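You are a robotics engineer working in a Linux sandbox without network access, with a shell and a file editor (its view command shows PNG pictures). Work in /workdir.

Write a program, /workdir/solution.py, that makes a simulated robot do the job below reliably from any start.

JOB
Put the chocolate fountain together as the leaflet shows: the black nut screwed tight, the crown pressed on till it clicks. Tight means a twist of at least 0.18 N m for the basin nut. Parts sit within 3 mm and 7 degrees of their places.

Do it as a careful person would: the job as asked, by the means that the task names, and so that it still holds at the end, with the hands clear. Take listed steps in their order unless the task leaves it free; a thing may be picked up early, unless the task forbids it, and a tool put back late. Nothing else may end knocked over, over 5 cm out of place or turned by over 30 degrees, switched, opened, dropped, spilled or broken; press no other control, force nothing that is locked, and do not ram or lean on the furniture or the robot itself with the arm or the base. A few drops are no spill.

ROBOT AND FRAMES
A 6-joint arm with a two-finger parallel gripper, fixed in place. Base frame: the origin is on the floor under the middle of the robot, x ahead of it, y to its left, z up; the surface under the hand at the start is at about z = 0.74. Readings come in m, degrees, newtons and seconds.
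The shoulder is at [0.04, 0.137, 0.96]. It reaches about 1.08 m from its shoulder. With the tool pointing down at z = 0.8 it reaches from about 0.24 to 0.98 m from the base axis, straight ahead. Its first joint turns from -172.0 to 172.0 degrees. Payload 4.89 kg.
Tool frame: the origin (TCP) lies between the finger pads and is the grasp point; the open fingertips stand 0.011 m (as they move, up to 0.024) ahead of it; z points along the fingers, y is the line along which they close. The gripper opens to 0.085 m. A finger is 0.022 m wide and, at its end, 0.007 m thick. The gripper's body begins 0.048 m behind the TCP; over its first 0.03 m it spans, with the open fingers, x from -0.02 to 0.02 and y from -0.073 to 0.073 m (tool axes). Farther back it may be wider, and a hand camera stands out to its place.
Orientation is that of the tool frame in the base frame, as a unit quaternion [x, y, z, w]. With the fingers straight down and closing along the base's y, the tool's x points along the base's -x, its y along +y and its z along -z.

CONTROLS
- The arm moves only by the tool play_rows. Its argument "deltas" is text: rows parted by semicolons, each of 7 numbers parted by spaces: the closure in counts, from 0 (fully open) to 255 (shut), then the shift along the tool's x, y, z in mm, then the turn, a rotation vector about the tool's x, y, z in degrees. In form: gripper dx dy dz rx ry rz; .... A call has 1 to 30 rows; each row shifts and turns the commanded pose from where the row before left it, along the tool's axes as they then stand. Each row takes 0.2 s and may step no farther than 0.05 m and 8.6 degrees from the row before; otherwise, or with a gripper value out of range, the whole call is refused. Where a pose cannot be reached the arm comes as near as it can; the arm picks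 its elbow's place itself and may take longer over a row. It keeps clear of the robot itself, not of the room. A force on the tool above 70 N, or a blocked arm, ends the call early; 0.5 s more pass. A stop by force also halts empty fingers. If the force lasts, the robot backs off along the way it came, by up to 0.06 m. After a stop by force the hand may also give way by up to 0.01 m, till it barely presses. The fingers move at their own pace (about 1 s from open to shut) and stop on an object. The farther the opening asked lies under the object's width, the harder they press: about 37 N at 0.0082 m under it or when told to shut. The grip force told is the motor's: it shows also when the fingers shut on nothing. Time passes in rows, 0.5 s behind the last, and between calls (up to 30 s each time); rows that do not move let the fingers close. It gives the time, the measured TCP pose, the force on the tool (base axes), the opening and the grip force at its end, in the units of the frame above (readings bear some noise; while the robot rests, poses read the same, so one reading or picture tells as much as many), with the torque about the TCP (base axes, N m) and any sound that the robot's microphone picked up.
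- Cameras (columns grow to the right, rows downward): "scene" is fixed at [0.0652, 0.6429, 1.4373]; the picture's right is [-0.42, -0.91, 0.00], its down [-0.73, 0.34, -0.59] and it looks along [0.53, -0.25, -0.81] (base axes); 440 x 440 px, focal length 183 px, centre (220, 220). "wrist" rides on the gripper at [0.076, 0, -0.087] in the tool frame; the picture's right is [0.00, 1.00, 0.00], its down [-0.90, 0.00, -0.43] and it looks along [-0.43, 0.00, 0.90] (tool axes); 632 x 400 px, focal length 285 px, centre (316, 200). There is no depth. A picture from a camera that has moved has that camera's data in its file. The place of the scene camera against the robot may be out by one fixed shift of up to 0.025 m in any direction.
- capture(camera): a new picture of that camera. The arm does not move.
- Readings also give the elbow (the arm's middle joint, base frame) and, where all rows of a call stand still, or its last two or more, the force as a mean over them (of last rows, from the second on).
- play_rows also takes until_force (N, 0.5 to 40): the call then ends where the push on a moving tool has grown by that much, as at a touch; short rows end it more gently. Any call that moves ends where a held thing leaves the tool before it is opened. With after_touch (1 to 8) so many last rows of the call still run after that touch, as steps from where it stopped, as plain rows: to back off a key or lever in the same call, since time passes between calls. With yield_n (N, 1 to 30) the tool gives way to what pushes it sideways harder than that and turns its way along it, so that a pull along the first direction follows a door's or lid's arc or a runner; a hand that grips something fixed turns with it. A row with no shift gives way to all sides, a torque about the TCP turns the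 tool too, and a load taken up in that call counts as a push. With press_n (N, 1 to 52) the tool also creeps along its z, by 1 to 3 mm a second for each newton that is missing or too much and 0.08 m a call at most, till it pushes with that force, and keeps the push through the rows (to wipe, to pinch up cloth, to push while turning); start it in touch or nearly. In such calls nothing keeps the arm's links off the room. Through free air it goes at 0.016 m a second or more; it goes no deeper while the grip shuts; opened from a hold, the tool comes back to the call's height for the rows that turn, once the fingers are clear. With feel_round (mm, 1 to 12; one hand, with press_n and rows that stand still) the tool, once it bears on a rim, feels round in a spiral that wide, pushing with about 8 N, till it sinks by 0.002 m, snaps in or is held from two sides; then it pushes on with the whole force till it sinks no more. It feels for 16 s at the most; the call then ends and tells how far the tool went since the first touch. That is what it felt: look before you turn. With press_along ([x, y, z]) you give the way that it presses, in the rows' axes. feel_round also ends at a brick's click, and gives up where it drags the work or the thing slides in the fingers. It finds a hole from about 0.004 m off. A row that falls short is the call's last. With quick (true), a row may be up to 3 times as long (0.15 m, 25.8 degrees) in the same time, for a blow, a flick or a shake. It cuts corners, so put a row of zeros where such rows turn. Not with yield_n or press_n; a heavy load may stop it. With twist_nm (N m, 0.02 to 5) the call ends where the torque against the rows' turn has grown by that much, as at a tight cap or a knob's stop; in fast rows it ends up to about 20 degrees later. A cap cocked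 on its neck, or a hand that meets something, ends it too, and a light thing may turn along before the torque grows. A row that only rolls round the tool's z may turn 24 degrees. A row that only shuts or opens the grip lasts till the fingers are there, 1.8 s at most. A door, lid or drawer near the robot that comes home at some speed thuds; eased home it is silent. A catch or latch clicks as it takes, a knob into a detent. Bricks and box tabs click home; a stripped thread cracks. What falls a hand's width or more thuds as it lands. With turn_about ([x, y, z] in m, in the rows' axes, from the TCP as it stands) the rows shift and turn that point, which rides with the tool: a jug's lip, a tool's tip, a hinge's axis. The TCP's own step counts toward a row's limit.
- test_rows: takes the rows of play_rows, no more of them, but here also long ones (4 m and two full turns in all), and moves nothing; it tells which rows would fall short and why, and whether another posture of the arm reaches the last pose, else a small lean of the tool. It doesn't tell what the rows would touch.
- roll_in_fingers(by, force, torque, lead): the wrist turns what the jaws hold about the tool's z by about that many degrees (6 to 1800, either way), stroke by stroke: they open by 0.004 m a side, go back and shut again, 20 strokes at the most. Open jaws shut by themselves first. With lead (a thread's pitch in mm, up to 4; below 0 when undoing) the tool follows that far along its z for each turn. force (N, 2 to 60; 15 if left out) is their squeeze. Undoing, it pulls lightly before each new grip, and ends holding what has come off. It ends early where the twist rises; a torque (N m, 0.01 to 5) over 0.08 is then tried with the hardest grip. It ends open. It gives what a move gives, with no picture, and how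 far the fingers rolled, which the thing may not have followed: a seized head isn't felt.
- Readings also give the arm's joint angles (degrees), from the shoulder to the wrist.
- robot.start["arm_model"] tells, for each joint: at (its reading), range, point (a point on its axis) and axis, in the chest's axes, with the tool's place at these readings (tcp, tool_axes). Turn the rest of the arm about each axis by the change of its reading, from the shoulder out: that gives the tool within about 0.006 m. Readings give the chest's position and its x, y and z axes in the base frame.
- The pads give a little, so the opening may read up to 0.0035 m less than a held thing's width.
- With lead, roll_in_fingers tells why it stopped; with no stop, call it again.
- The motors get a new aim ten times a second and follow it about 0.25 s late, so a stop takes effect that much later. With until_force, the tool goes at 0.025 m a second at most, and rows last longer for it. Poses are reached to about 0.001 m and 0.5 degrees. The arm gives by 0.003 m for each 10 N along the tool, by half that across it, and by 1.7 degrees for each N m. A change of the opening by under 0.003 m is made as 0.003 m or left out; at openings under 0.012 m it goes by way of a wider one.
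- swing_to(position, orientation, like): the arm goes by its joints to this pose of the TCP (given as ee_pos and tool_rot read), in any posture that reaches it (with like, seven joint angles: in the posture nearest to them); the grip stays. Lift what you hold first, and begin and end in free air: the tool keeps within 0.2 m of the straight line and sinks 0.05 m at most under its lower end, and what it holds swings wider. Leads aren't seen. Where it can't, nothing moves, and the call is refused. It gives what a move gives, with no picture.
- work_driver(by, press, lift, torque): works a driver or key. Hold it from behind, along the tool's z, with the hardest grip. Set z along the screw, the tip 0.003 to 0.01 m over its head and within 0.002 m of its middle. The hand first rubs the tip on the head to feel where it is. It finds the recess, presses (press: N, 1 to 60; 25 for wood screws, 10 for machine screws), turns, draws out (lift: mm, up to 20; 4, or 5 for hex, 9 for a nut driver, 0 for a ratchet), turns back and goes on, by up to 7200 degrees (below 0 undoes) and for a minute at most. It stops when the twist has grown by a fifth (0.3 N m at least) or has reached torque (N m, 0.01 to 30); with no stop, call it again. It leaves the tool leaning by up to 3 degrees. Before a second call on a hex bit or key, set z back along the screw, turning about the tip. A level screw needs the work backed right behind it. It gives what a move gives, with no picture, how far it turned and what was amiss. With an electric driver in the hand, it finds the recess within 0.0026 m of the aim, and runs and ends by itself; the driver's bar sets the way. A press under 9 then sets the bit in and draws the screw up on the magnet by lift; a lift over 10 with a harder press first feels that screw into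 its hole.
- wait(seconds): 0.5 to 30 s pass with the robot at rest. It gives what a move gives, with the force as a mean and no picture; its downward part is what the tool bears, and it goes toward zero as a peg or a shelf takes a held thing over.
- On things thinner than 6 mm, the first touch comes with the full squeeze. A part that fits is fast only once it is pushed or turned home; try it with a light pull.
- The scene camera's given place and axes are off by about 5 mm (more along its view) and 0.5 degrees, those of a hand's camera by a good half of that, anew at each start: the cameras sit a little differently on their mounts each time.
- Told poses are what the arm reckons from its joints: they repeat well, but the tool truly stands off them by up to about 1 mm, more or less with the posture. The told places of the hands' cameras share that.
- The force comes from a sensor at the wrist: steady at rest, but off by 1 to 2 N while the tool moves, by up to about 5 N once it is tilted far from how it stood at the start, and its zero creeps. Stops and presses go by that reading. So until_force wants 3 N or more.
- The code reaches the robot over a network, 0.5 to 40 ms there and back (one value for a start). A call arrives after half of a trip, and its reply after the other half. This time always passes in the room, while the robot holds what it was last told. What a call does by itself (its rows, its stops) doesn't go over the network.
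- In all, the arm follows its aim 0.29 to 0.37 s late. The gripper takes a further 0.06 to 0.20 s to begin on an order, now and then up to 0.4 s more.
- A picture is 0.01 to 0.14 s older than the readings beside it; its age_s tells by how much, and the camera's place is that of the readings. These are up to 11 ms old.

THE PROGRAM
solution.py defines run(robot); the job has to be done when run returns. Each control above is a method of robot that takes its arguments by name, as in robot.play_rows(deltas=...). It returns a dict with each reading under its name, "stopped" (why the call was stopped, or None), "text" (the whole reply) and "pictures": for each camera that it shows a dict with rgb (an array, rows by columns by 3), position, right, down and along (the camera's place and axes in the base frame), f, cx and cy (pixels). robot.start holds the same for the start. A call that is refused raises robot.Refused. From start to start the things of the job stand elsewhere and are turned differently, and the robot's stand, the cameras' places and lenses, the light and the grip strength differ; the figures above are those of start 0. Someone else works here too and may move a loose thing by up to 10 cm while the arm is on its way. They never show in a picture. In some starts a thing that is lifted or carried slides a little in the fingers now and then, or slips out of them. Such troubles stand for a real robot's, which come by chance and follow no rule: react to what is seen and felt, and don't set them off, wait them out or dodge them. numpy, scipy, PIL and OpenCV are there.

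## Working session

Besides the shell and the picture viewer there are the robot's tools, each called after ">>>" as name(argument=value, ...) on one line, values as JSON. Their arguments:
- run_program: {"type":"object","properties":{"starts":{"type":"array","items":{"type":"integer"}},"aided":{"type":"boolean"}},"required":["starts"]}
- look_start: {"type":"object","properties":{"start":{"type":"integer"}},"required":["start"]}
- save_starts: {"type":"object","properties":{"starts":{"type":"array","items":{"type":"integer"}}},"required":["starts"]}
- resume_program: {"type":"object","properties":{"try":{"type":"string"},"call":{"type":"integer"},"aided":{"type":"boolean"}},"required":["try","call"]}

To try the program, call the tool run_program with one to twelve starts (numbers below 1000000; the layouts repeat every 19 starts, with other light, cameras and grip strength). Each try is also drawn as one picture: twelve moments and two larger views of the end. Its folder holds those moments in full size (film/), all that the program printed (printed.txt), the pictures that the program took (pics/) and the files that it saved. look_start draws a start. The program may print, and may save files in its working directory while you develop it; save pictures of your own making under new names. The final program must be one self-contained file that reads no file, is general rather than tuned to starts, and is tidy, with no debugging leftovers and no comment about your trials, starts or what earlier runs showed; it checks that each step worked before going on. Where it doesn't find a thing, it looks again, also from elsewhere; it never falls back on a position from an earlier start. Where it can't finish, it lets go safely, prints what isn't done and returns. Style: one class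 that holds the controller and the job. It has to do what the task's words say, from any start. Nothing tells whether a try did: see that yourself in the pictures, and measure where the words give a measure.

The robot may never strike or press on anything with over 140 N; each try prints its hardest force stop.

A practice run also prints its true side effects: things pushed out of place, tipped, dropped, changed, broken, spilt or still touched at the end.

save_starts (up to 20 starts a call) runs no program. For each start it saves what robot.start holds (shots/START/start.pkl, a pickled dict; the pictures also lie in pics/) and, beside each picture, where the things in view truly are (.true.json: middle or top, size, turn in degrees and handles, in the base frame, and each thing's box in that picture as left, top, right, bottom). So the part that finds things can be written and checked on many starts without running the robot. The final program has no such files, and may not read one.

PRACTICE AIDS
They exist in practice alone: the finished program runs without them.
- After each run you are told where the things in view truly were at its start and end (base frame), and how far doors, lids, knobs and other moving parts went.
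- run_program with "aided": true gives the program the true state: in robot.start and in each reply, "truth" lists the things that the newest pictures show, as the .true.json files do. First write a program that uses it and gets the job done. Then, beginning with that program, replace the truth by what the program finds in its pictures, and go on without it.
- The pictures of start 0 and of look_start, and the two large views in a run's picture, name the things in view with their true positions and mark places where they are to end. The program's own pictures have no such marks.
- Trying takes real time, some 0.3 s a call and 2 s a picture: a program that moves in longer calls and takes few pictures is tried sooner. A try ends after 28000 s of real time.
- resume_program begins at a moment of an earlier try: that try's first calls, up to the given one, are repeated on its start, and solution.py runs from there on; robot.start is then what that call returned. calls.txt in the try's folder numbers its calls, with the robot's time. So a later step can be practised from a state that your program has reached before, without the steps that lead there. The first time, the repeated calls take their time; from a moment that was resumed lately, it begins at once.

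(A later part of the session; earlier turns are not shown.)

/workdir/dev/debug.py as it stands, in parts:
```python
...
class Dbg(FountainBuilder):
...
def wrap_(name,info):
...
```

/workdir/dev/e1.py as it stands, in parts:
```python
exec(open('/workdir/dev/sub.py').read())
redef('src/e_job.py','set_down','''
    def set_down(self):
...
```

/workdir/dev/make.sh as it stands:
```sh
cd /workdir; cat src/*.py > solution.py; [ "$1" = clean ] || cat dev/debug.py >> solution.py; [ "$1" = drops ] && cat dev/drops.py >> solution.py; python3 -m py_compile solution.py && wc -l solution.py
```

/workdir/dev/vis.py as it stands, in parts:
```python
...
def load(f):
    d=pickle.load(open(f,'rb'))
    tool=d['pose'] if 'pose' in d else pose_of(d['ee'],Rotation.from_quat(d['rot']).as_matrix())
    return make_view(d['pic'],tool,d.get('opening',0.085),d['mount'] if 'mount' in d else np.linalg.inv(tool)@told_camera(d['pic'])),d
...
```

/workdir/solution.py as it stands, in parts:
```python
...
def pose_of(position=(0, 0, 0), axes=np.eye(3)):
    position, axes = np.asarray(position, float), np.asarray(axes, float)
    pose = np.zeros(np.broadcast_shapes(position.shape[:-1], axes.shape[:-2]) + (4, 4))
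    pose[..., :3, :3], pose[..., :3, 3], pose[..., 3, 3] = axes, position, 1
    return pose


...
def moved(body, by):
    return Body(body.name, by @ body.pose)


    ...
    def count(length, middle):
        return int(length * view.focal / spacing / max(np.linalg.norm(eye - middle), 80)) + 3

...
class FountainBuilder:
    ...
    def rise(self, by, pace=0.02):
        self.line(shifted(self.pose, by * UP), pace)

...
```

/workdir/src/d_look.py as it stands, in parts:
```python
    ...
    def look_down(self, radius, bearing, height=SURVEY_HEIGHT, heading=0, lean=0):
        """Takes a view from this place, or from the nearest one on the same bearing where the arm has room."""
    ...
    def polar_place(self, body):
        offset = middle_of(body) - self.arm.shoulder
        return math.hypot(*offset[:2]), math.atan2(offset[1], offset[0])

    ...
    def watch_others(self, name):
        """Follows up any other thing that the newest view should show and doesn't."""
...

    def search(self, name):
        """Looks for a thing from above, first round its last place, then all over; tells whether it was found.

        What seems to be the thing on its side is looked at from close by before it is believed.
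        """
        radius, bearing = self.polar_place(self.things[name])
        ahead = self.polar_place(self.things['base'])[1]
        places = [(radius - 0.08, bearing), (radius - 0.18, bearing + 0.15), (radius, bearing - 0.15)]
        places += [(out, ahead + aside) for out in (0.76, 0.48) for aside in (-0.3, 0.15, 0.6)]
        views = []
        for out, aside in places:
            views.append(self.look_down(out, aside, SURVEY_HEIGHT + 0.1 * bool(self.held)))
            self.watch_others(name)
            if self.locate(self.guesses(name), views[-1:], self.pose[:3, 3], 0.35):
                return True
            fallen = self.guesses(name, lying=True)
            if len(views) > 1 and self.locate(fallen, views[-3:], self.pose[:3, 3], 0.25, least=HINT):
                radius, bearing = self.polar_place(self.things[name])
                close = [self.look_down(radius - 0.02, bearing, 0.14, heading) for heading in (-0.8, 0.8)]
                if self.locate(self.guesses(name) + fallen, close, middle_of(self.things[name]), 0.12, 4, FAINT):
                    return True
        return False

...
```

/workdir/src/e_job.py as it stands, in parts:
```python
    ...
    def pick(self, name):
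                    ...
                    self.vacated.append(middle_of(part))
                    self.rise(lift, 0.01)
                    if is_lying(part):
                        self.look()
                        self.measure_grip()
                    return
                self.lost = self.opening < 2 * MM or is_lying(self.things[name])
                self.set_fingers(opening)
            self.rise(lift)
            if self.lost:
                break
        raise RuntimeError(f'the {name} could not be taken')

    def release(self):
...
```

```bash
cd /workdir; cp solution.py /tmp/solution_037.py; cp -r src /tmp/src_037; python3 - <<'E'
import re
p='src/d_look.py'; s=open(p).read()
old='''    def search(self, name):
'''
new='''    def look_round(self, name):
        """Looks from above whether the things round this one still stand where they stood."""
        radius, bearing = self.polar_place(self.things[name])
        self.look_down(radius - 0.08, bearing)
        self.watch_others(name)

    def search(self, name):
'''
assert s.count(old)==1
open(p,'w').write(s.replace(old,new))
p='src/e_job.py'; s=open(p).read()
old='''            self.rise(lift)
            if self.lost:
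                break
'''
new='''            self.rise(lift)
            if self.lost:
                break
            self.look_round(name)
'''
assert s.count(old)==1
open(p,'w').write(s.replace(old,new))
E
cat dev/debug.py; bash dev/make.sh; cat dev/lg.sh dev/short.sh
```

```text
import pickle, time, traceback
LOG=open('log.txt','w'); np.set_printoptions(suppress=True,linewidth=200)
SHORT={'fountain base':'base','fountain basin':'basin','large fountain tier':'large tier','medium fountain tier':'medium tier','small fountain tier':'small tier','basin nut':'nut','fountain tower':'tower','fountain crown':'crown','white auger':'auger','auger stand':'stand'}
def say(*a): print(*a,file=LOG,flush=True)
class Proxy:
    def __init__(s,r): s.r=r; s.n=0; s.start=r.start; s.Refused=r.Refused
    def __getattr__(s,k):
        def f(**kw): s.n+=1; s.last=getattr(s.r,k)(**kw); return s.last
        return f
class Dbg(FountainBuilder):
    T={}; shots=0; depth=0
    def note(s,r):
        for t in r.get('truth') or []:
            if t['name'] in SHORT: s.T[SHORT[t['name']]]=t
        if r.get('stopped') or r.get('heard'): say('  '*s.depth+'  ! c%d'%s.robot.n,str(r.get('stopped'))[:70],r.get('heard') or '','F',r['force'],'Tz',r['ft_torque'][2],'gap',r['finger_gap'])
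        return super().note(r)
    def look(s):
        prior=s.held; v=super().look(); s.shots+=1; r=s.robot.last
        for t in r.get('truth') or []:
            if t['name'] in SHORT: s.T[SHORT[t['name']]]=t
        pickle.dump(dict(pic=r['pictures']['wrist'],T=dict(s.T),pose=s.pose,opening=s.opening,held=s.held and tuple(s.held),things={k:b.pose for k,b in s.things.items()},fixtures=[tuple(b) for b in s.fixtures],mount=s.mount,table=s.table,call=s.robot.n,done=list(s.done),nut_down=s.nut_down,vacated=list(s.vacated)),open(f'p{s.shots:03d}.pkl','wb'))
        return v
    def measure_grip(s):
        old=s.held; super().measure_grip(); p=[moved(s.held,s.pose)]; p=with_flights(s.sights([s.view],p),p); r=support(s.sights([s.view],p),p)[0]; d=np.linalg.inv(old.pose)@s.held.pose
        s.grip='g%.2f d%.1f a%.1f'%(r,np.linalg.norm((s.held.pose-old.pose)[:3]@[0,0,STEPS[old.name].tips,1])*1e3,np.degrees(np.arccos(min(1,d[2,2])))); return r
    def err(s,b):
        t=s.T.get(b.name)
        if not t: return ''
        c=foot_of(b)+b.pose[:3,2]*size_of(b.name)[1]/2+(-0.003*level(math.radians(t['yaw']+90)) if b.name=='base' else 0)
        return 'err%s tilt %.0f/%s'%(((c-t['centre'])*1e3).round(1),tilt_of(b),t['tilt'])
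def wrap_(name,info):
    def f(s,*a,**k):
        t=time.process_time()
        if info is None: say('  '*s.depth+name,*[x for x in a if isinstance(x,str)],'c%d t%.0f'%(s.robot.n,s.reading['clock']))
        s.depth+=1
        try: r=getattr(FountainBuilder,name)(s,*a,**k)
        except Exception as e: say('  '*s.depth+'EXC',name,repr(e)); raise
        finally: s.depth-=1
        if info: 
            m=info(s,r,*a)
            if m is not None: say('  '*s.depth+name,m,'(%.1fs)'%(time.process_time()-t) if time.process_time()-t>3 else '')
        elif r is not None: say('  '*s.depth+' ->',r)
        return r
    setattr(Dbg,name,f)
def sup(s,bs): return '%.2f/%d'%support(s.sights([s.view],bs),bs)
def hand(s):
    if not s.held: return ''
    p=moved(s.held,s.pose); return '| %s rel%s %s'%(s.grip,((foot_of(p)-foot_of(s.seated(p.name)))*1e3).round(1),s.err(p))
for n in 'install pick put_on lower set_down tighten screw_down twist_holds press_crown find_lost search withdraw'.split(): wrap_(n,None)
wrap_('survey',lambda s,r:'p%d mount %s table %.4f fixtures %d '%(s.shots,(s.mount[:3,3]*1e3).round(1),s.table,len(s.fixtures))+' '.join(k[:3]+s.err(b)[3:].split(' tilt')[0] for k,b in s.things.items()))
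wrap_('whereabouts',lambda s,r,n:'p%d %s %s %s %s %s'%(s.shots,n,r,sup(s,s.stack(n)),s.err(s.things[n]).split(' tilt')[0],hand(s)))
wrap_('measure_seat',lambda s,r,n,p:'%s %s %s lost %s %s'%(n,r,sup(s,[s.things[n]]),s.lost,s.err(s.things[n])))
wrap_('plan_pick',lambda s,r,n:'lean %.0f width %.0f spare %.0f'%(np.degrees(np.arctan2(-r[0][:3,0]@s.things[n].pose[:3,2],-r[0][:3,2]@s.things[n].pose[:3,2])),1e3*r[1],1e3*(r[2]-r[1])))
wrap_('locate',lambda s,r,g,*a:'p%d %s %s %s'%(s.shots,g[-1][-1].name,r,s.err(s.things[g[-1][-1].name]) if r else '') if s.fixtures and g and r else None)
wrap_('viewpoint',lambda s,r,p,b:None)
def run(robot):
    b=Dbg(Proxy(robot))
    try: b.build()
    except Exception: traceback.print_exc(file=LOG); LOG.flush(); raise
    say('END c%d t%.0f'%(b.robot.n,b.reading['clock']),b.done)
1627 solution.py
sed -e 's/the force on the tool changed by as much as was ask[ed]*/touch/' -e 's/whereabouts/w/' -e 's/stopped in row/row/' -e 's/^\( *\)\1/\1/' -e 's/  */ /2g' /workdir/runs/$1/log.txt | cut -c1-170
sed -e "s/ {'stopped in row.*//; s/: the force on the tool changed by as much.*/ FORCE/" -e '/^\(clock\|ee_pos\|tool_rot\|force\|mean force\|ft_torque\|finger_gap\|gripper_force\|joint\|elbow\|chest\)/d' "$@"
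```

>>> run_program(starts=[1005], aided=true)

```text
start 1005: the program ran to its end; ended at 536 s after 275 calls; force stops 0; side effects: none; picture: runs/038_start1005/film.png
truly, at the start (base frame, m): fountain base middle [0.384, 0.444, 0.788], turned 23.0 degrees; fountain basin middle [0.156, 0.539, 0.761], turned 176.0 degrees; fountain tower middle [0.264, 0.708, 0.819], turned -89.0 degrees; white auger middle [0.668, 0.71, 0.835], turned -117.0 degrees; large fountain tier middle [0.633, 0.577, 0.761], turned 91.0 degrees; medium fountain tier middle [0.493, 0.663, 0.758], turned -90.0 degrees; small fountain tier middle [0.351, 0.612, 0.756], turned -16.0 degrees; basin nut middle [0.571, 0.467, 0.746], turned 156.0 degrees; fountain crown middle [0.053, 0.776, 0.756], turned 160.0 degrees
truly, at the end (base frame, m): fountain base middle [0.383, 0.443, 0.788], turned 17.0 degrees; fountain basin middle [0.383, 0.447, 0.836], turned 153.0 degrees; fountain tower middle [0.383, 0.448, 0.897], turned -112.0 degrees; white auger middle [0.382, 0.447, 0.908], turned -118.0 degrees; large fountain tier middle [0.383, 0.448, 0.869], turned 45.0 degrees; medium fountain tier middle [0.383, 0.448, 0.908], turned 179.0 degrees; small fountain tier middle [0.383, 0.448, 0.943], turned 89.0 degrees; fountain crown middle [0.383, 0.448, 0.982], turned 115.0 degrees
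truly, parts that move: pink box lid flap turns from 90 (shut) to 0 (open) degrees: 0 at the start, 0 to 0 on the way, 0 at the end; pink box left lid wing turns from 90 (shut) to 0 (open) degrees: 0 at the start, 0 to 0 on the way, 0 at the end; pink box lid turns from 90 (shut) to 0 (open) degrees: 0 at the start, 0 to 0 on the way, 0 at the end
The basin is in place.
The nut is in place.
The tower is in place.
The auger is in place.
The large tier is in place.
The medium tier is in place.
The small tier is in place.
The crown is in place.
The fountain is together.
```

```bash
cd /workdir; bash dev/make.sh; cat >> solution.py <<'E'
_survey=Dbg.survey
def _stale(s):
    s.rise(0.1)
    _survey(s); s.things['base']=moved(s.things['base'],pose_of([0.076,-0.028,0]))
Dbg.survey=_stale
wrap_('look_round',None)
E
python3 -m py_compile solution.py; python3 - <<'E'
import pickle
print(pickle.load(open('/workdir/shots/0/start.pkl','rb')).keys())
E
```

```text
1627 solution.py
dict_keys(['stopped', 'text', 'clock', 'ee_pos', 'tool_rot', 'force', 'ft_torque', 'finger_gap', 'gripper_force', 'joint angles', 'elbow', 'chest position', 'chest axes', 'pictures', 'arm_model'])
```

>>> resume_program(try="037_start1005", call=37, aided=true)

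```text
start 1005: the program ran to its end; ended at 618 s after 289 calls; force stops 0; side effects: none; picture: runs/039_start1005/film.png
truly, at the start (base frame, m): fountain base middle [0.384, 0.444, 0.788], turned 23.0 degrees; fountain basin middle [0.156, 0.539, 0.761], turned 176.0 degrees; fountain tower middle [0.264, 0.708, 0.819], turned -89.0 degrees; white auger middle [0.668, 0.71, 0.835], turned -117.0 degrees; large fountain tier middle [0.633, 0.577, 0.761], turned 91.0 degrees; medium fountain tier middle [0.493, 0.663, 0.758], turned -90.0 degrees; small fountain tier middle [0.351, 0.612, 0.756], turned -16.0 degrees; basin nut middle [0.571, 0.467, 0.746], turned 156.0 degrees; fountain crown middle [0.053, 0.776, 0.756], turned 160.0 degrees
truly, at the end (base frame, m): fountain base middle [0.309, 0.472, 0.788], turned 16.0 degrees; fountain basin middle [0.308, 0.476, 0.836], turned 157.0 degrees; fountain tower middle [0.308, 0.476, 0.897], turned -105.0 degrees; white auger middle [0.307, 0.475, 0.908], turned -103.0 degrees; large fountain tier middle [0.308, 0.476, 0.869], turned 75.0 degrees; medium fountain tier middle [0.308, 0.476, 0.908], turned -150.0 degrees; small fountain tier middle [0.308, 0.476, 0.943], turned 97.0 degrees; fountain crown middle [0.308, 0.476, 0.982], turned 122.0 degrees
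truly, parts that move: pink box lid flap turns from 90 (shut) to 0 (open) degrees: 0 at the start, 0 to 0 on the way, 0 at the end; pink box left lid wing turns from 90 (shut) to 0 (open) degrees: 0 at the start, 0 to 0 on the way, 0 at the end; pink box lid turns from 90 (shut) to 0 (open) degrees: 0 at the start, 0 to 0 on the way, 0 at the end; pink box right lid wing turns from 90 (shut) to 0 (open) degrees: 0 at the start, 0 to 0 on the way, 0 at the end; pink box left back ear turns from 90 (shut) to 0 (open) degrees: 0 at the start, 0 to 0 on the way, 0 at the end; pink box back wall turns from 90 (shut) to 0 (open) degrees: -0 at the start, -0 to -0 on the way, -0 at the end
The basin is in place.
The nut is in place.
The tower is in place.
The auger is in place.
The large tier is in place.
The medium tier is in place.
The small tier is in place.
The crown is in place.
The fountain is together.
```

```bash
cd /workdir; bash dev/lg.sh 039_start1005 | head -70
```

```text
survey p11 mount [ 76.5 -2.7 -87.2] table 0.7404 fixtures 3 bas[ 0.4 -0.1 1. ] bas[ 0.2 -0.3 0.5] lar[0.5 0.5 0.4] tow[-0.1 0.1 0.1] med[0.1 0.4 0.8] sta[0.5 0.4 0.4] cro
install basin c34 t120
 pick basin c34 t120
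  plan_pick lean 0 width 7 spare 20 
  w p12 basin there 0.85/381 err[ 0.2 -0.2 1. ] 
  w p13 basin there 0.85/379 err[ 0.1 -0.5 0.9] 
   ! c42 row 5: touch F [-1.3, 0.0, 0.2] Tz 0.0 gap 0.0266
  w p14 basin there 0.84/387 err[ 0.2 -0.6 0.8] 
  look_round basin c44 t159
   locate p15 base True err[-0.1 -0. 1. ] tilt 0/0 
  plan_pick lean 0 width 7 spare 20 
  w p16 basin there 0.81/382 err[ 0.2 -0.3 0.8] 
  w p17 basin there 0.82/386 err[ 0.1 -0.2 0.7] 
  w p18 basin there 0.80/331 err[-0. -0.2 0.6] 
 put_on basin c60 t177
  w p19 base there 0.79/273 err[0.3 0.2 1.8] | g0.80 d2.5 a0.1 rel[80.4 2.6 35.9] err[-0.5 0.4 0.7] tilt 0/0 
  w p20 base there 0.62/92 err[0.8 0.2 0.9] | g0.80 d0.1 a0.1 rel[ 0.1 -0.2 38.2] err[-0.2 0.7 1.1] tilt 0/0 
  lower basin c66 t185
    ! c68 row 11: touch F [0.3, -0.5, -0.7] Tz 0.02 gap 0.0041
   w p21 base there 0.71/119 err[ 0.5 -0.1 0. ] | g0.81 d0.6 a0.4 rel[-0.7 0.6 1. ] err[-0.4 0.4 -0. ] tilt 0/0 
   -> True
  -> True
  w p22 base there 0.81/447 err[-0.1 0.8 0.8] 
 measure_seat basin True 0.86/362 lost False err[-0.2 0.5 0.8] tilt 0/0 
 -> True
install nut c74 t195
 pick nut c74 t195
  plan_pick lean 0 width 34 spare 20 
  w p23 nut there 0.76/143 err[-0.4 0.4 0.8] 
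  w p24 nut there 0.75/143 err[-0.1 0.1 0.8] 
  w p25 nut there 0.71/178 err[-0.1 0.2 0.8] 
 put_on nut c87 t212
  w p26 base there 0.80/504 err[-0. 0.6 0.8] | g0.67 d0.4 a0.5 rel[-0.8 0.7 27.2] err[ 0.2 0.2 -0.1] tilt 1/0 
  w p27 base there 0.79/507 err[-0.2 0.6 0.8] | g0.70 d0.3 a0.4 rel[ 0.5 0.5 28.1] err[ 0.2 -0.1 -0.3] tilt 1/1 
  lower nut c93 t219
    ! c95 row 8: touch F [-0.1, 0.1, 0.8] Tz 0.0 gap 0.0337
   w p28 base there 0.86/472 err[-0.2 0.6 0.8] | g0.56 d0.8 a0.9 rel[ 0.7 -0.3 -0.7] err[ 0.3 1. -0. ] tilt 1/0 
   -> True
  -> True
  w p29 base there 0.73/615 err[-0.5 0.8 0.8] 
 measure_seat nut True 0.42/121 lost False err[-0.6 1.6 0.6] tilt 0/0 
 -> True
tighten c101 t228
 w p30 base there 0.79/647 err[-0. 0.7 0.8] 
 w p31 base there 0.78/622 err[-0.3 0.7 0.7] 
 screw_down c109 t236
   ! c111 the twist at the wrist rose to the torque asked for F [-0.4, 0.1, 0.8] Tz 0.01 gap 0.0503
  -> True
 twist_holds c111 t329
   ! c114 row 3: the torque grew by the amount asked; the commanded p F [-0.4, 0.0, -0.4] Tz -0.23 gap 0.0329
  -> True
  w p32 base there 0.85/589 err[-0.6 1. 0.6] 
 measure_seat nut True 0.76/120 lost False err[-0.4 0.9 0.5] tilt 0/0 
 -> True
install tower c119 t338
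 pick tower c119 t338
  plan_pick lean 0 width 31 spare 20 
  w p33 tower there 0.62/334 err[-0.1 0.3 -1. ] 
  w p34 tower there 0.65/336 err[ 0.1 0.3 -1. ] 
  w p35 tower there 0.72/419 err[-0.2 0.2 0.1] 
 put_on tower c132 t354
  w p36 base there 0.70/248 err[-0.4 1.1 0. ] | g0.71 d0.7 a0.1 rel[-0.6 0.1 34.9] err[ 0.1 -0.1 1. ] tilt 0/0 
  w p37 base there 0.69/254 err[-0.7 1.5 0.8] | g0.73 d0.1 a0.0 rel[ 0.5 0.2 33.5] err[-0. 0.2 0.2] tilt 0/0 
  lower tower c138 t360
    ! c140 row 10: touch F [0.1, -0.4, 1.2] Tz 0.02 gap 0.0307
   w p38 base there 0.77/274 err[-0.7 1.4 0.9] | g0.71 d2.4 a0.6 rel[-0.1 -0.2 -1.2] err[-0.1 1. -1.3] tilt 1/0 
   -> True
  -> True
  w p39 base there 0.70/579 err[-0.3 1.3 0. ] 
 measure_seat tower True 0.65/311 lost False err[-0.1 0.2 -1. ] tilt 0/0 
```

```bash
cd /workdir; bash dev/make.sh clean; md5sum solution.py; diff /tmp/solution_037.py solution.py; grep -nE "open\(|pickle|truth|import os" solution.py; awk 'length>120' solution.py | wc -l
```

```text
1565 solution.py
19dede7aee1e5b6aa83820e908c19728  solution.py
1241a1242,1247
>     def look_round(self, name):
>         """Looks from above whether the things round this one still stand where they stood."""
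>         radius, bearing = self.polar_place(self.things[name])
>         self.look_down(radius - 0.08, bearing)
>         self.watch_others(name)
> 
1371a1378
>             self.look_round(name)
0
```

>>> run_program(starts=[1010,1011,1012,1013,1014,1015,1016,1017,1018,1019,1020,1021])

```text
start 1010: the program ran to its end; ended at 516 s after 274 calls; force stops 0; side effects: none; picture: runs/040_start1010/film.png
truly, at the start (base frame, m): fountain base middle [0.47, 0.525, 0.788], turned 3.0 degrees; fountain basin middle [0.245, 0.456, 0.761], turned 99.0 degrees; fountain tower middle [0.238, 0.873, 0.819], turned -166.0 degrees; white auger middle [0.756, 0.656, 0.835], turned -104.0 degrees; large fountain tier middle [0.729, 0.49, 0.761], turned -41.0 degrees; medium fountain tier middle [0.612, 0.667, 0.758], turned -87.0 degrees; small fountain tier middle [0.448, 0.69, 0.756], turned -122.0 degrees; basin nut middle [0.584, 0.415, 0.746], turned -119.0 degrees; fountain crown middle [0.322, 0.669, 0.756], turned 131.0 degrees; pink box lid flap middle [0.01, 0.39, 0.741], turned to 0.0 degrees (shut 90.0, open 0.0); pink box left lid wing middle [-0.089, 0.487, 0.741], turned to 0.0 degrees (shut 90.0, open 0.0); pink box lid middle [-0.092, 0.39, 0.741], turned to 0.0 degrees (shut 90.0, open 0.0); pink box right lid wing middle [-0.089, 0.293, 0.741], turned to 0.0 degrees (shut 90.0, open 0.0); pink box left back ear middle [-0.2, 0.497, 0.741], turned to 0.0 degrees (shut 90.0, open 0.0); pink box back wall middle [-0.199, 0.39, 0.741], turned to -0.0 degrees (shut 90.0, open 0.0)
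truly, at the end (base frame, m): fountain base middle [0.47, 0.525, 0.788], turned 3.0 degrees; fountain basin middle [0.469, 0.529, 0.836], turned 78.0 degrees; fountain tower middle [0.47, 0.528, 0.897], turned 164.0 degrees; white auger middle [0.469, 0.528, 0.908], turned -104.0 degrees; large fountain tier middle [0.47, 0.528, 0.869], turned -40.0 degrees; medium fountain tier middle [0.47, 0.528, 0.908], turned -155.0 degrees; small fountain tier middle [0.47, 0.528, 0.943], turned -115.0 degrees; fountain crown middle [0.47, 0.528, 0.982], turned 109.0 degrees
truly, parts that move: pink box lid flap turns from 90 (shut) to 0 (open) degrees: 0 at the start, 0 to 0 on the way, 0 at the end; pink box left lid wing turns from 90 (shut) to 0 (open) degrees: 0 at the start, 0 to 0 on the way, 0 at the end; pink box lid turns from 90 (shut) to 0 (open) degrees: 0 at the start, 0 to 0 on the way, 0 at the end; pink box right lid wing turns from 90 (shut) to 0 (open) degrees: 0 at the start, 0 to 0 on the way, 0 at the end; pink box left back ear turns from 90 (shut) to 0 (open) degrees: 0 at the start, 0 to 0 on the way, 0 at the end; pink box back wall turns from 90 (shut) to 0 (open) degrees: -0 at the start, -0 to -0 on the way, -0 at the end; pink box right back ear turns from 90 (shut) to 0 (open) degrees: 0 at the start, 0 to 0 on the way, 0 at the end
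The basin is in place.
The nut is in place.
The tower is in place.
The auger is in place.
The large tier is in place.
The medium tier is in place.
The small tier is in place.
The crown is in place.
The fountain is together.

start 1011: the program ran to its end; ended at 538 s after 282 calls; force stops 0; side effects: none; picture: runs/040_start1011/film.png
truly, at the start (base frame, m): fountain base middle [0.542, 0.44, 0.788], turned 137.0 degrees; fountain basin middle [0.294, 0.413, 0.761], turned -41.0 degrees; fountain tower middle [0.318, 0.678, 0.819], turned 151.0 degrees; white auger middle [0.786, 0.736, 0.835], turned -86.0 degrees; large fountain tier middle [0.815, 0.591, 0.761], turned -103.0 degrees; medium fountain tier middle [0.626, 0.631, 0.758], turned -89.0 degrees; small fountain tier middle [0.458, 0.66, 0.756], turned 23.0 degrees; fountain crown middle [0.192, 0.725, 0.756], turned -173.0 degrees; pink box lid flap middle [0.06, 0.39, 0.741], turned to 0.0 degrees (shut 90.0, open 0.0); pink box left lid wing middle [-0.039, 0.487, 0.741], turned to 0.0 degrees (shut 90.0, open 0.0); pink box lid middle [-0.042, 0.39, 0.741], turned to 0.0 degrees (shut 90.0, open 0.0); pink box right lid wing middle [-0.039, 0.293, 0.741], turned to 0.0 degrees (shut 90.0, open 0.0); pink box left side middle [-0.262, 0.497, 0.741], turned to 0.0 degrees (shut 90.0, open 0.0)
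truly, at the end (base frame, m): fountain base middle [0.542, 0.44, 0.788], turned 137.0 degrees; fountain basin middle [0.54, 0.438, 0.836], turned -58.0 degrees; fountain tower middle [0.541, 0.438, 0.897], turned 121.0 degrees; white auger middle [0.541, 0.437, 0.908], turned -93.0 degrees; large fountain tier middle [0.541, 0.438, 0.869], turned -155.0 degrees; medium fountain tier middle [0.54, 0.438, 0.908], turned -21.0 degrees; small fountain tier middle [0.541, 0.438, 0.943], turned 8.0 degrees; fountain crown middle [0.541, 0.438, 0.982], turned 150.0 degrees
truly, parts that move: pink box lid flap turns from 90 (shut) to 0 (open) degrees: 0 at the start, 0 to 0 on the way, 0 at the end; pink box left lid wing turns from 90 (shut) to 0 (open) degrees: 0 at the start, 0 to 0 on the way, 0 at the end; pink box lid turns from 90 (shut) to 0 (open) degrees: 0 at the start, 0 to 0 on the way, 0 at the end; pink box right lid wing turns from 90 (shut) to 0 (open) degrees: 0 at the start, 0 to 0 on the way, 0 at the end; pink box left side turns from 90 (shut) to 0 (open) degrees: 0 at the start, 0 to 0 on the way, 0 at the end; pink box left back ear turns from 90 (shut) to 0 (open) degrees: 0 at the start, 0 to 0 on the way, 0 at the end; pink box back wall turns from 90 (shut) to 0 (open) degrees: -0 at the start, -0 to -0 on the way, -0 at the end; pink box left front ear turns from 90 (shut) to 0 (open) degrees: -0 at the start, -0 to -0 on the way, -0 at the end
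The basin is in place.
The nut is in place.
The tower is in place.
The auger is in place.
The large tier is in place.
The medium tier is in place.
The small tier is in place.
The crown is in place.
The fountain is together.

start 1012: the program ran to its end; ended at 624 s after 335 calls; force stops 0; side effects: none; picture: runs/040_start1012/film.png
truly, at the start (base frame, m): fountain base middle [0.383, 0.553, 0.788], turned 1.0 degrees; fountain basin middle [0.134, 0.558, 0.761], turned -120.0 degrees; fountain tower middle [0.052, 0.796, 0.819], turned -43.0 degrees; white auger middle [0.592, 0.679, 0.835], turned -70.0 degrees; large fountain tier middle [0.576, 0.471, 0.761], turned -4.0 degrees; medium fountain tier middle [0.473, 0.708, 0.758], turned -86.0 degrees; small fountain tier middle [0.326, 0.717, 0.756], turned -96.0 degrees; basin nut middle [0.686, 0.726, 0.746], turned -64.0 degrees; fountain crown middle [0.14, 0.728, 0.756], turned -86.0 degrees
truly, at the end (base frame, m): fountain base middle [0.382, 0.553, 0.788], turned -3.0 degrees; fountain basin middle [0.383, 0.556, 0.836], turned -149.0 degrees; fountain tower middle [0.383, 0.555, 0.897], turned -81.0 degrees; white auger middle [0.382, 0.555, 0.908], turned -64.0 degrees; large fountain tier middle [0.383, 0.555, 0.869], turned -4.0 degrees; medium fountain tier middle [0.382, 0.555, 0.907], turned -19.0 degrees; small fountain tier middle [0.382, 0.555, 0.943], turned -149.0 degrees; fountain crown middle [0.383, 0.555, 0.982], turned -135.0 degrees
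truly, parts that move: pink box lid flap turns from 90 (shut) to 0 (open) degrees: 0 at the start, 0 to 0 on the way, 0 at the end; pink box left lid wing turns from 90 (shut) to 0 (open) degrees: 0 at the start, 0 to 0 on the way, 0 at the end; pink box lid turns from 90 (shut) to 0 (open) degrees: 0 at the start, 0 to 0 on the way, 0 at the end; pink box right lid wing turns from 90 (shut) to 0 (open) degrees: 0 at the start, 0 to 0 on the way, 0 at the end; pink box left back ear turns from 90 (shut) to 0 (open) degrees: 0 at the start, 0 to 0 on the way, 0 at the end; pink box back wall turns from 90 (shut) to 0 (open) degrees: -0 at the start, -0 to -0 on the way, -0 at the end
The basin is in place.
Trouble: the nut slipped out of the fingers.
The nut is in place.
The tower is in place.
The auger is in place.
Trouble: the large tier slipped out of the fingers.
The large tier is in place.
The medium tier is in place.
The small tier is in place.
Trouble: the crown slipped out of the fingers.
The crown is in place.
The fountain is together.

start 1013: the program ran to its end; ended at 530 s after 279 calls; force stops 0; side effects: none; picture: runs/040_start1013/film.png
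truly, at the start (base frame, m): fountain base middle [0.392, 0.601, 0.788], turned -179.0 degrees; fountain basin middle [0.176, 0.618, 0.761], turned 178.0 degrees; fountain tower middle [0.509, 0.591, 0.819], turned -15.0 degrees; white auger middle [0.724, 0.742, 0.835], turned -98.0 degrees; large fountain tier middle [0.705, 0.593, 0.761], turned -160.0 degrees; medium fountain tier middle [0.518, 0.745, 0.758], turned -88.0 degrees; small fountain tier middle [0.32, 0.747, 0.756], turned 2.0 degrees; basin nut middle [0.593, 0.446, 0.746], turned -32.0 degrees; fountain crown middle [0.111, 0.798, 0.756], turned -114.0 degrees
truly, at the end (base frame, m): fountain base middle [0.393, 0.601, 0.788], turned 175.0 degrees; fountain basin middle [0.393, 0.598, 0.836], turned 157.0 degrees; fountain tower middle [0.394, 0.598, 0.897], turned 38.0 degrees; white auger middle [0.393, 0.598, 0.908], turned -98.0 degrees; large fountain tier middle [0.394, 0.598, 0.869], turned -152.0 degrees; medium fountain tier middle [0.394, 0.598, 0.908], turned -151.0 degrees; small fountain tier middle [0.394, 0.598, 0.942], turned 98.0 degrees; fountain crown middle [0.394, 0.598, 0.982], turned -141.0 degrees
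truly, parts that move: pink box lid flap turns from 90 (shut) to 0 (open) degrees: 0 at the start, 0 to 0 on the way, 0 at the end; pink box lid turns from 90 (shut) to 0 (open) degrees: 0 at the start, 0 to 0 on the way, 0 at the end; pink box left lid wing turns from 90 (shut) to 0 (open) degrees: 0 at the start, 0 to 0 on the way, 0 at the end; pink box right lid wing turns from 90 (shut) to 0 (open) degrees: 0 at the start, 0 to 0 on the way, 0 at the end; pink box back wall turns from 90 (shut) to 0 (open) degrees: -0 at the start, -0 to -0 on the way, -0 at the end; pink box left back ear turns from 90 (shut) to 0 (open) degrees: 0 at the start, 0 to 0 on the way, 0 at the end; pink box right back ear turns from 90 (shut) to 0 (open) degrees: 0 at the start, 0 to 0 on the way, 0 at the end
The basin is in place.
The nut is in place.
The tower is in place.
The auger is in place.
The large tier is in place.
The medium tier is in place.
The small tier is in place.
The crown is in place.
The fountain is together.

start 1014: the program ran to its end; ended at 544 s after 283 calls; force stops 0; side effects: none; picture: runs/040_start1014/film.png
truly, at the start (base frame, m): fountain base middle [0.483, 0.542, 0.788], turned 126.0 degrees; fountain basin middle [0.193, 0.504, 0.761], turned -173.0 degrees; fountain tower middle [0.183, 0.843, 0.819], turned 58.0 degrees; white auger middle [0.669, 0.704, 0.835], turned -113.0 degrees; large fountain tier middle [0.693, 0.566, 0.761], turned -87.0 degrees; medium fountain tier middle [0.534, 0.713, 0.758], turned 8.0 degrees; small fountain tier middle [0.206, 0.672, 0.756], turned -160.0 degrees; basin nut middle [0.566, 0.323, 0.746], turned 79.0 degrees; fountain crown middle [0.032, 0.628, 0.756],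 turned -128.0 degrees
truly, at the end (base frame, m): fountain base middle [0.483, 0.542, 0.788], turned 116.0 degrees; fountain basin middle [0.48, 0.541, 0.836], turned 162.0 degrees; fountain tower middle [0.482, 0.541, 0.897], turned 21.0 degrees; white auger middle [0.481, 0.541, 0.908], turned -114.0 degrees; large fountain tier middle [0.482, 0.541, 0.869], turned -117.0 degrees; medium fountain tier middle [0.482, 0.541, 0.908], turned 68.0 degrees; small fountain tier middle [0.482, 0.541, 0.942], turned 172.0 degrees; fountain crown middle [0.482, 0.541, 0.982], turned -173.0 degrees
truly, parts that move: pink box lid flap turns from 90 (shut) to 0 (open) degrees: 0 at the start, 0 to 0 on the way, 0 at the end; pink box left lid wing turns from 90 (shut) to 0 (open) degrees: 0 at the start, 0 to 0 on the way, 0 at the end; pink box lid turns from 90 (shut) to 0 (open) degrees: 0 at the start, 0 to 0 on the way, 0 at the end; pink box left side turns from 90 (shut) to 0 (open) degrees: 0 at the start, 0 to 0 on the way, 0 at the end; pink box right back ear turns from 90 (shut) to 0 (open) degrees: 0 at the start, 0 to 0 on the way, 0 at the end
The basin is in place.
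The nut is in place.
The tower is in place.
The auger is in place.
The large tier is in place.
The medium tier is in place.
The small tier is in place.
The crown is in place.
The fountain is together.

start 1015: the program ran to its end; ended at 537 s after 286 calls; force stops 0; side effects: none; picture: runs/040_start1015/film.png
truly, at the start (base frame, m): fountain base middle [0.405, 0.542, 0.788], turned -12.0 degrees; fountain basin middle [0.171, 0.453, 0.761], turned -63.0 degrees; fountain tower middle [0.265, 0.631, 0.819], turned 117.0 degrees; white auger middle [0.713, 0.678, 0.835], turned -71.0 degrees; large fountain tier middle [0.672, 0.43, 0.761], turned -151.0 degrees; medium fountain tier middle [0.584, 0.661, 0.758], turned -85.0 degrees; small fountain tier middle [0.4, 0.721, 0.756], turned -114.0 degrees; basin nut middle [0.544, 0.493, 0.746], turned 16.0 degrees; fountain crown middle [0.11, 0.724, 0.756], turned 172.0 degrees; pink box lid flap middle [-0.04, 0.39, 0.741], turned to 0.0 degrees (shut 90.0, open 0.0); pink box left lid wing middle [-0.139, 0.487, 0.741], turned to 0.0 degrees (shut 90.0, open 0.0); pink box lid middle [-0.142, 0.39, 0.741], turned to 0.0 degrees (shut 90.0, open 0.0); pink box right lid wing middle [-0.139, 0.293, 0.741], turned to 0.0 degrees (shut 90.0, open 0.0); pink box left back ear middle [-0.25, 0.497, 0.741], turned to 0.0 degrees (shut 90.0, open 0.0); pink box back wall middle [-0.249, 0.39, 0.741], turned to -0.0 degrees (shut 90.0, open 0.0); pink box right back ear middle [-0.25, 0.283, 0.741], turned to 0.0 degrees (shut 90.0, open 0.0)
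truly, at the end (base frame, m): fountain base middle [0.404, 0.542, 0.788], turned -15.0 degrees; fountain basin middle [0.406, 0.546, 0.836], turned -93.0 degrees; fountain tower middle [0.405, 0.544, 0.897], turned 102.0 degrees; white auger middle [0.405, 0.545, 0.908], turned -64.0 degrees; large fountain tier middle [0.404, 0.544, 0.869], turned -128.0 degrees; medium fountain tier middle [0.404, 0.544, 0.907], turned -137.0 degrees; small fountain tier middle [0.405, 0.544, 0.943], turned -37.0 degrees; fountain crown middle [0.405, 0.544, 0.982], turned 142.0 degrees
truly, parts that move: pink box lid flap turns from 90 (shut) to 0 (open) degrees: 0 at the start, 0 to 0 on the way, 0 at the end; pink box left lid wing turns from 90 (shut) to 0 (open) degrees: 0 at the start, 0 to 0 on the way, 0 at the end; pink box lid turns from 90 (shut) to 0 (open) degrees: 0 at the start, 0 to 0 on the way, 0 at the end; pink box right lid wing turns from 90 (shut) to 0 (open) degrees: 0 at the start, 0 to 0 on the way, 0 at the end; pink box left back ear turns from 90 (shut) to 0 (open) degrees: 0 at the start, 0 to 0 on the way, 0 at the end; pink box back wall turns from 90 (shut) to 0 (open) degrees: -0 at the start, -0 to -0 on the way, -0 at the end; pink box right back ear turns from 90 (shut) to 0 (open) degrees: 0 at the start, 0 to 0 on the way, 0 at the end; pink box left side turns from 90 (shut) to 0 (open) degrees: 0 at the start, 0 to 0 on the way, 0 at the end
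The basin is in place.
The nut is in place.
The tower is in place.
The auger is in place.
The large tier is in place.
The medium tier is in place.
The small tier is in place.
The crown is in place.
The fountain is together.

start 1016: the program ran to its end; ended at 555 s after 290 calls; force stops 0; side effects: none; picture: runs/040_start1016/film.png
truly, at the start (base frame, m): fountain base middle [0.468, 0.503, 0.788], turned 10.0 degrees; fountain basin middle [0.221, 0.48, 0.761], turned -57.0 degrees; fountain tower middle [0.251, 0.655, 0.819], turned -52.0 degrees; white auger middle [0.695, 0.721, 0.835], turned -100.0 degrees; large fountain tier middle [0.742, 0.572, 0.761], turned 167.0 degrees; medium fountain tier middle [0.584, 0.689, 0.758], turned -85.0 degrees; small fountain tier middle [0.457, 0.726, 0.756], turned -107.0 degrees; basin nut middle [0.618, 0.511, 0.746], turned 130.0 degrees; fountain crown middle [0.1, 0.67, 0.756], turned -46.0 degrees
truly, at the end (base frame, m): fountain base middle [0.468, 0.503, 0.788], turned 9.0 degrees; fountain basin middle [0.468, 0.507, 0.836], turned -77.0 degrees; fountain tower middle [0.468, 0.507, 0.897], turned -70.0 degrees; white auger middle [0.467, 0.506, 0.908], turned -100.0 degrees; large fountain tier middle [0.468, 0.507, 0.869], turned 139.0 degrees; medium fountain tier middle [0.468, 0.507, 0.908], turned 152.0 degrees; small fountain tier middle [0.468, 0.507, 0.942], turned -37.0 degrees; fountain crown middle [0.468, 0.507, 0.982], turned -91.0 degrees
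truly, parts that move: pink box lid flap turns from 90 (shut) to 0 (open) degrees: 0 at the start, 0 to 0 on the way, 0 at the end; pink box left lid wing turns from 90 (shut) to 0 (open) degrees: 0 at the start, 0 to 0 on the way, 0 at the end; pink box lid turns from 90 (shut) to 0 (open) degrees: 0 at the start, 0 to 0 on the way, 0 at the end; pink box right lid wing turns from 90 (shut) to 0 (open) degrees: 0 at the start, 0 to 0 on the way, 0 at the end; pink box left back ear turns from 90 (shut) to 0 (open) degrees: 0 at the start, 0 to 0 on the way, 0 at the end; pink box back wall turns from 90 (shut) to 0 (open) degrees: -0 at the start, -0 to -0 on the way, -0 at the end; pink box right back ear turns from 90 (shut) to 0 (open) degrees: 0 at the start, 0 to 0 on the way, 0 at the end
The basin is in place.
The nut is in place.
The tower is in place.
The auger is in place.
The large tier is in place.
The medium tier is in place.
The small tier is in place.
The crown is in place.
The fountain is together.

start 1017: the program ran to its end; ended at 534 s after 277 calls; force stops 0; side effects: none; picture: runs/040_start1017/film.png
truly, at the start (base frame, m): fountain base middle [0.376, 0.485, 0.788], turned 11.0 degrees; fountain basin middle [0.152, 0.427, 0.761], turned 132.0 degrees; fountain tower middle [0.107, 0.695, 0.819], turned -55.0 degrees; white auger middle [0.628, 0.727, 0.835], turned -92.0 degrees; large fountain tier middle [0.636, 0.484, 0.761], turned 14.0 degrees; medium fountain tier middle [0.474, 0.672, 0.758], turned -114.0 degrees; small fountain tier middle [0.334, 0.634, 0.756], turned -75.0 degrees; basin nut middle [0.506, 0.541, 0.746], turned -110.0 degrees; fountain crown middle [0.23, 0.619, 0.756],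 turned 122.0 degrees
truly, at the end (base frame, m): fountain base middle [0.375, 0.485, 0.788], turned 5.0 degrees; fountain basin middle [0.375, 0.488, 0.836], turned 100.0 degrees; fountain tower middle [0.376, 0.487, 0.897], turned -85.0 degrees; white auger middle [0.375, 0.487, 0.908], turned -91.0 degrees; large fountain tier middle [0.376, 0.487, 0.869], turned 6.0 degrees; medium fountain tier middle [0.376, 0.488, 0.908], turned 163.0 degrees; small fountain tier middle [0.376, 0.488, 0.943], turned 60.0 degrees; fountain crown middle [0.376, 0.487, 0.982], turned 107.0 degrees
truly, parts that move: pink box lid flap turns from 90 (shut) to 0 (open) degrees: 0 at the start, 0 to 0 on the way, 0 at the end; pink box left lid wing turns from 90 (shut) to 0 (open) degrees: 0 at the start, 0 to 0 on the way, 0 at the end; pink box lid turns from 90 (shut) to 0 (open) degrees: 0 at the start, 0 to 0 on the way, 0 at the end; pink box right lid wing turns from 90 (shut) to 0 (open) degrees: 0 at the start, 0 to 0 on the way, 0 at the end; pink box left back ear turns from 90 (shut) to 0 (open) degrees: 0 at the start, 0 to 0 on the way, 0 at the end; pink box back wall turns from 90 (shut) to 0 (open) degrees: -0 at the start, -0 to -0 on the way, -0 at the end; pink box right back ear turns from 90 (shut) to 0 (open) degrees: 0 at the start, 0 to 0 on the way, 0 at the end
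The basin is in place.
The nut is in place.
The tower is in place.
The auger is in place.
The large tier is in place.
The medium tier is in place.
The small tier is in place.
The crown is in place.
The fountain is together.

start 1018: the program ran to its end; ended at 519 s after 274 calls; force stops 0; side effects: none; picture: runs/040_start1018/film.png
truly, at the start (base frame, m): fountain base middle [0.442, 0.509, 0.788], turned -158.0 degrees; fountain basin middle [0.2, 0.492, 0.761], turned -103.0 degrees; fountain tower middle [0.204, 0.645, 0.819], turned 38.0 degrees; white auger middle [0.675, 0.712, 0.835], turned -73.0 degrees; large fountain tier middle [0.692, 0.58, 0.761], turned -171.0 degrees; medium fountain tier middle [0.518, 0.698, 0.758], turned 146.0 degrees; small fountain tier middle [0.373, 0.7, 0.756], turned -86.0 degrees; basin nut middle [0.472, 0.33, 0.746], turned -180.0 degrees; fountain crown middle [0.123, 0.762, 0.756], turned 25.0 degrees; pink box lid flap middle [-0.04, 0.39, 0.741], turned to 0.0 degrees (shut 90.0, open 0.0)
truly, at the end (base frame, m): fountain base middle [0.442, 0.508, 0.788], turned -163.0 degrees; fountain basin middle [0.443, 0.506, 0.836], turned -127.0 degrees; fountain tower middle [0.444, 0.506, 0.897], turned 8.0 degrees; white auger middle [0.443, 0.506, 0.908], turned -73.0 degrees; large fountain tier middle [0.444, 0.506, 0.869], turned 152.0 degrees; medium fountain tier middle [0.444, 0.506, 0.908], turned 56.0 degrees; small fountain tier middle [0.444, 0.506, 0.943], turned -41.0 degrees; fountain crown middle [0.444, 0.506, 0.982], turned -12.0 degrees
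truly, parts that move: pink box lid flap turns from 90 (shut) to 0 (open) degrees: 0 at the start, 0 to 0 on the way, 0 at the end; pink box left lid wing turns from 90 (shut) to 0 (open) degrees: 0 at the start, 0 to 0 on the way, 0 at the end; pink box lid turns from 90 (shut) to 0 (open) degrees: 0 at the start, 0 to 0 on the way, 0 at the end; pink box right lid wing turns from 90 (shut) to 0 (open) degrees: 0 at the start, 0 to 0 on the way, 0 at the end
The basin is in place.
The nut is in place.
The tower is in place.
The auger is in place.
The large tier is in place.
The medium tier is in place.
The small tier is in place.
The crown is in place.
The fountain is together.

start 1019: the program ran to its end; ended at 525 s after 274 calls; force stops 0; side effects: none; picture: runs/040_start1019/film.png
truly, at the start (base frame, m): fountain base middle [0.431, 0.565, 0.788], turned 85.0 degrees; fountain basin middle [0.221, 0.535, 0.761], turned 177.0 degrees; fountain tower middle [0.258, 0.81, 0.819], turned 34.0 degrees; white auger middle [0.734, 0.731, 0.835], turned -90.0 degrees; large fountain tier middle [0.809, 0.578, 0.761], turned 1.0 degrees; medium fountain tier middle [0.627, 0.69, 0.758], turned -96.0 degrees; small fountain tier middle [0.487, 0.706, 0.756], turned 77.0 degrees; basin nut middle [0.534, 0.428, 0.746], turned 154.0 degrees; fountain crown middle [0.352, 0.722, 0.756], turned -160.0 degrees; pink box lid flap middle [0.06, 0.44, 0.741], turned to 0.0 degrees (shut 90.0, open 0.0); pink box lid middle [-0.042, 0.44, 0.741], turned to 0.0 degrees (shut 90.0, open 0.0); pink box left lid wing middle [-0.039, 0.537, 0.741], turned to 0.0 degrees (shut 90.0, open 0.0); pink box right lid wing middle [-0.039, 0.343, 0.741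], turned to 0.0 degrees (shut 90.0, open 0.0)
truly, at the end (base frame, m): fountain base middle [0.431, 0.564, 0.788], turned 80.0 degrees; fountain basin middle [0.429, 0.565, 0.836], turned 160.0 degrees; fountain tower middle [0.43, 0.565, 0.897], turned 12.0 degrees; white auger middle [0.429, 0.566, 0.908], turned -83.0 degrees; large fountain tier middle [0.429, 0.565, 0.869], turned 16.0 degrees; medium fountain tier middle [0.43, 0.565, 0.908], turned -148.0 degrees; small fountain tier middle [0.43, 0.565, 0.943], turned -73.0 degrees; fountain crown middle [0.43, 0.565, 0.982], turned 121.0 degrees
truly, parts that move: pink box lid flap turns from 90 (shut) to 0 (open) degrees: 0 at the start, 0 to 0 on the way, 0 at the end; pink box lid turns from 90 (shut) to 0 (open) degrees: 0 at the start, 0 to 0 on the way, 0 at the end; pink box left lid wing turns from 90 (shut) to 0 (open) degrees: 0 at the start, 0 to 0 on the way, 0 at the end; pink box right lid wing turns from 90 (shut) to 0 (open) degrees: 0 at the start, 0 to 0 on the way, 0 at the end; pink box back wall turns from 90 (shut) to 0 (open) degrees: -0 at the start, -0 to -0 on the way, -0 at the end; pink box left back ear turns from 90 (shut) to 0 (open) degrees: 0 at the start, 0 to 0 on the way, 0 at the end; pink box right back ear turns from 90 (shut) to 0 (open) degrees: 0 at the start, 0 to 0 on the way, 0 at the end
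The basin is in place.
The nut is in place.
The tower is in place.
The auger is in place.
The large tier is in place.
The medium tier is in place.
The small tier is in place.
The crown is in place.
The fountain is together.

start 1020: the program ran to its end; ended at 542 s after 290 calls; force stops 0; side effects: none; picture: runs/040_start1020/film.png
truly, at the start (base frame, m): fountain base middle [0.313, 0.567, 0.788], turned -6.0 degrees; fountain basin middle [0.138, 0.367, 0.761], turned 83.0 degrees; fountain tower middle [0.028, 0.619, 0.819], turned 117.0 degrees; white auger middle [0.57, 0.674, 0.835], turned -108.0 degrees; large fountain tier middle [0.519, 0.469, 0.761], turned -158.0 degrees; medium fountain tier middle [0.413, 0.716, 0.758], turned 1.0 degrees; small fountain tier middle [0.255, 0.721, 0.756], turned -78.0 degrees; basin nut middle [0.284, 0.423, 0.746], turned 121.0 degrees; fountain crown middle [0.001, 0.788, 0.756], turned 101.0 degrees; pink box left lid wing middle [-0.239, 0.487, 0.741], turned to 0.0 degrees (shut 90.0, open 0.0); pink box lid flap middle [-0.14, 0.39, 0.741], turned to 0.0 degrees (shut 90.0, open 0.0); pink box lid middle [-0.242, 0.39, 0.741], turned to 0.0 degrees (shut 90.0, open 0.0); pink box left back ear middle [-0.35, 0.497, 0.741], turned to 0.0 degrees (shut 90.0, open 0.0); pink box back wall middle [-0.349, 0.39, 0.741], turned to -0.0 degrees (shut 90.0, open 0.0); pink box right lid wing middle [-0.239, 0.293, 0.741], turned to 0.0 degrees (shut 90.0, open 0.0); box leaflet middle [-0.46, 0.709, 0.873], turned 0.0 degrees
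truly, at the end (base frame, m): fountain base middle [0.313, 0.567, 0.788], turned -7.0 degrees; fountain basin middle [0.313, 0.571, 0.836], turned 92.0 degrees; fountain tower middle [0.313, 0.571, 0.897], turned 86.0 degrees; white auger middle [0.313, 0.569, 0.908], turned -100.0 degrees; large fountain tier middle [0.313, 0.571, 0.869], turned -144.0 degrees; medium fountain tier middle [0.313, 0.571, 0.908], turned -130.0 degrees; small fountain tier middle [0.313, 0.57, 0.943], turned -82.0 degrees; fountain crown middle [0.313, 0.571, 0.982], turned 69.0 degrees
truly, parts that move: pink box left lid wing turns from 90 (shut) to 0 (open) degrees: 0 at the start, 0 to 0 on the way, 0 at the end; pink box lid flap turns from 90 (shut) to 0 (open) degrees: 0 at the start, 0 to 0 on the way, 0 at the end; pink box lid turns from 90 (shut) to 0 (open) degrees: 0 at the start, 0 to 0 on the way, 0 at the end; pink box left back ear turns from 90 (shut) to 0 (open) degrees: 0 at the start, 0 to 0 on the way, 0 at the end; pink box back wall turns from 90 (shut) to 0 (open) degrees: -0 at the start, -0 to -0 on the way, -0 at the end; pink box right lid wing turns from 90 (shut) to 0 (open) degrees: 0 at the start, 0 to 0 on the way, 0 at the end; pink box right back ear turns from 90 (shut) to 0 (open) degrees: 0 at the start, 0 to 0 on the way, 0 at the end
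The basin is in place.
The nut is in place.
The tower is in place.
The auger is in place.
The large tier is in place.
The medium tier is in place.
The small tier is in place.
The crown is in place.
The fountain is together.

start 1021: the program ran to its end; ended at 553 s after 292 calls; force stops 0; side effects: none; picture: runs/040_start1021/film.png
truly, at the start (base frame, m): fountain base middle [0.465, 0.568, 0.788], turned 2.0 degrees; fountain basin middle [0.241, 0.482, 0.761], turned -150.0 degrees; fountain tower middle [0.189, 0.801, 0.819], turned 128.0 degrees; white auger middle [0.793, 0.642, 0.835], turned -87.0 degrees; large fountain tier middle [0.676, 0.51, 0.761], turned -105.0 degrees; medium fountain tier middle [0.594, 0.667, 0.758], turned -82.0 degrees; small fountain tier middle [0.306, 0.665, 0.756], turned -113.0 degrees; basin nut middle [0.565, 0.43, 0.746], turned -88.0 degrees; fountain crown middle [0.178, 0.681, 0.756], turned 34.0 degrees; pink box lid flap middle [0.01, 0.39, 0.741], turned to 0.0 degrees (shut 90.0, open 0.0); pink box left lid wing middle [-0.089, 0.487, 0.741], turned to 0.0 degrees (shut 90.0, open 0.0); pink box lid middle [-0.092, 0.39, 0.741], turned to 0.0 degrees (shut 90.0, open 0.0); pink box right lid wing middle [-0.089, 0.293, 0.741], turned to 0.0 degrees (shut 90.0, open 0.0); pink box back wall middle [-0.199, 0.39, 0.741], turned to -0.0 degrees (shut 90.0, open 0.0); pink box left back ear middle [-0.2, 0.497, 0.741], turned to 0.0 degrees (shut 90.0, open 0.0)
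truly, at the end (base frame, m): fountain base middle [0.464, 0.568, 0.788], turned -8.0 degrees; fountain basin middle [0.464, 0.571, 0.836], turned -173.0 degrees; fountain tower middle [0.465, 0.571, 0.897], turned 98.0 degrees; white auger middle [0.464, 0.571, 0.908], turned -68.0 degrees; large fountain tier middle [0.465, 0.571, 0.869], turned -97.0 degrees; medium fountain tier middle [0.466, 0.571, 0.907], turned -172.0 degrees; small fountain tier middle [0.465, 0.571, 0.943], turned -128.0 degrees; fountain crown middle [0.465, 0.571, 0.982], turned 7.0 degrees
truly, parts that move: pink box lid flap turns from 90 (shut) to 0 (open) degrees: 0 at the start, 0 to 0 on the way, 0 at the end; pink box left lid wing turns from 90 (shut) to 0 (open) degrees: 0 at the start, 0 to 0 on the way, 0 at the end; pink box lid turns from 90 (shut) to 0 (open) degrees: 0 at the start, 0 to 0 on the way, 0 at the end; pink box right lid wing turns from 90 (shut) to 0 (open) degrees: 0 at the start, 0 to 0 on the way, 0 at the end; pink box back wall turns from 90 (shut) to 0 (open) degrees: -0 at the start, -0 to -0 on the way, -0 at the end; pink box left back ear turns from 90 (shut) to 0 (open) degrees: 0 at the start, 0 to 0 on the way, 0 at the end
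Trouble: the basin slipped out of the fingers.
The basin is in place.
The nut is in place.
The tower is in place.
The auger is in place.
The large tier is in place.
The medium tier is in place.
The small tier is in place.
The crown is in place.
The fountain is together.
```

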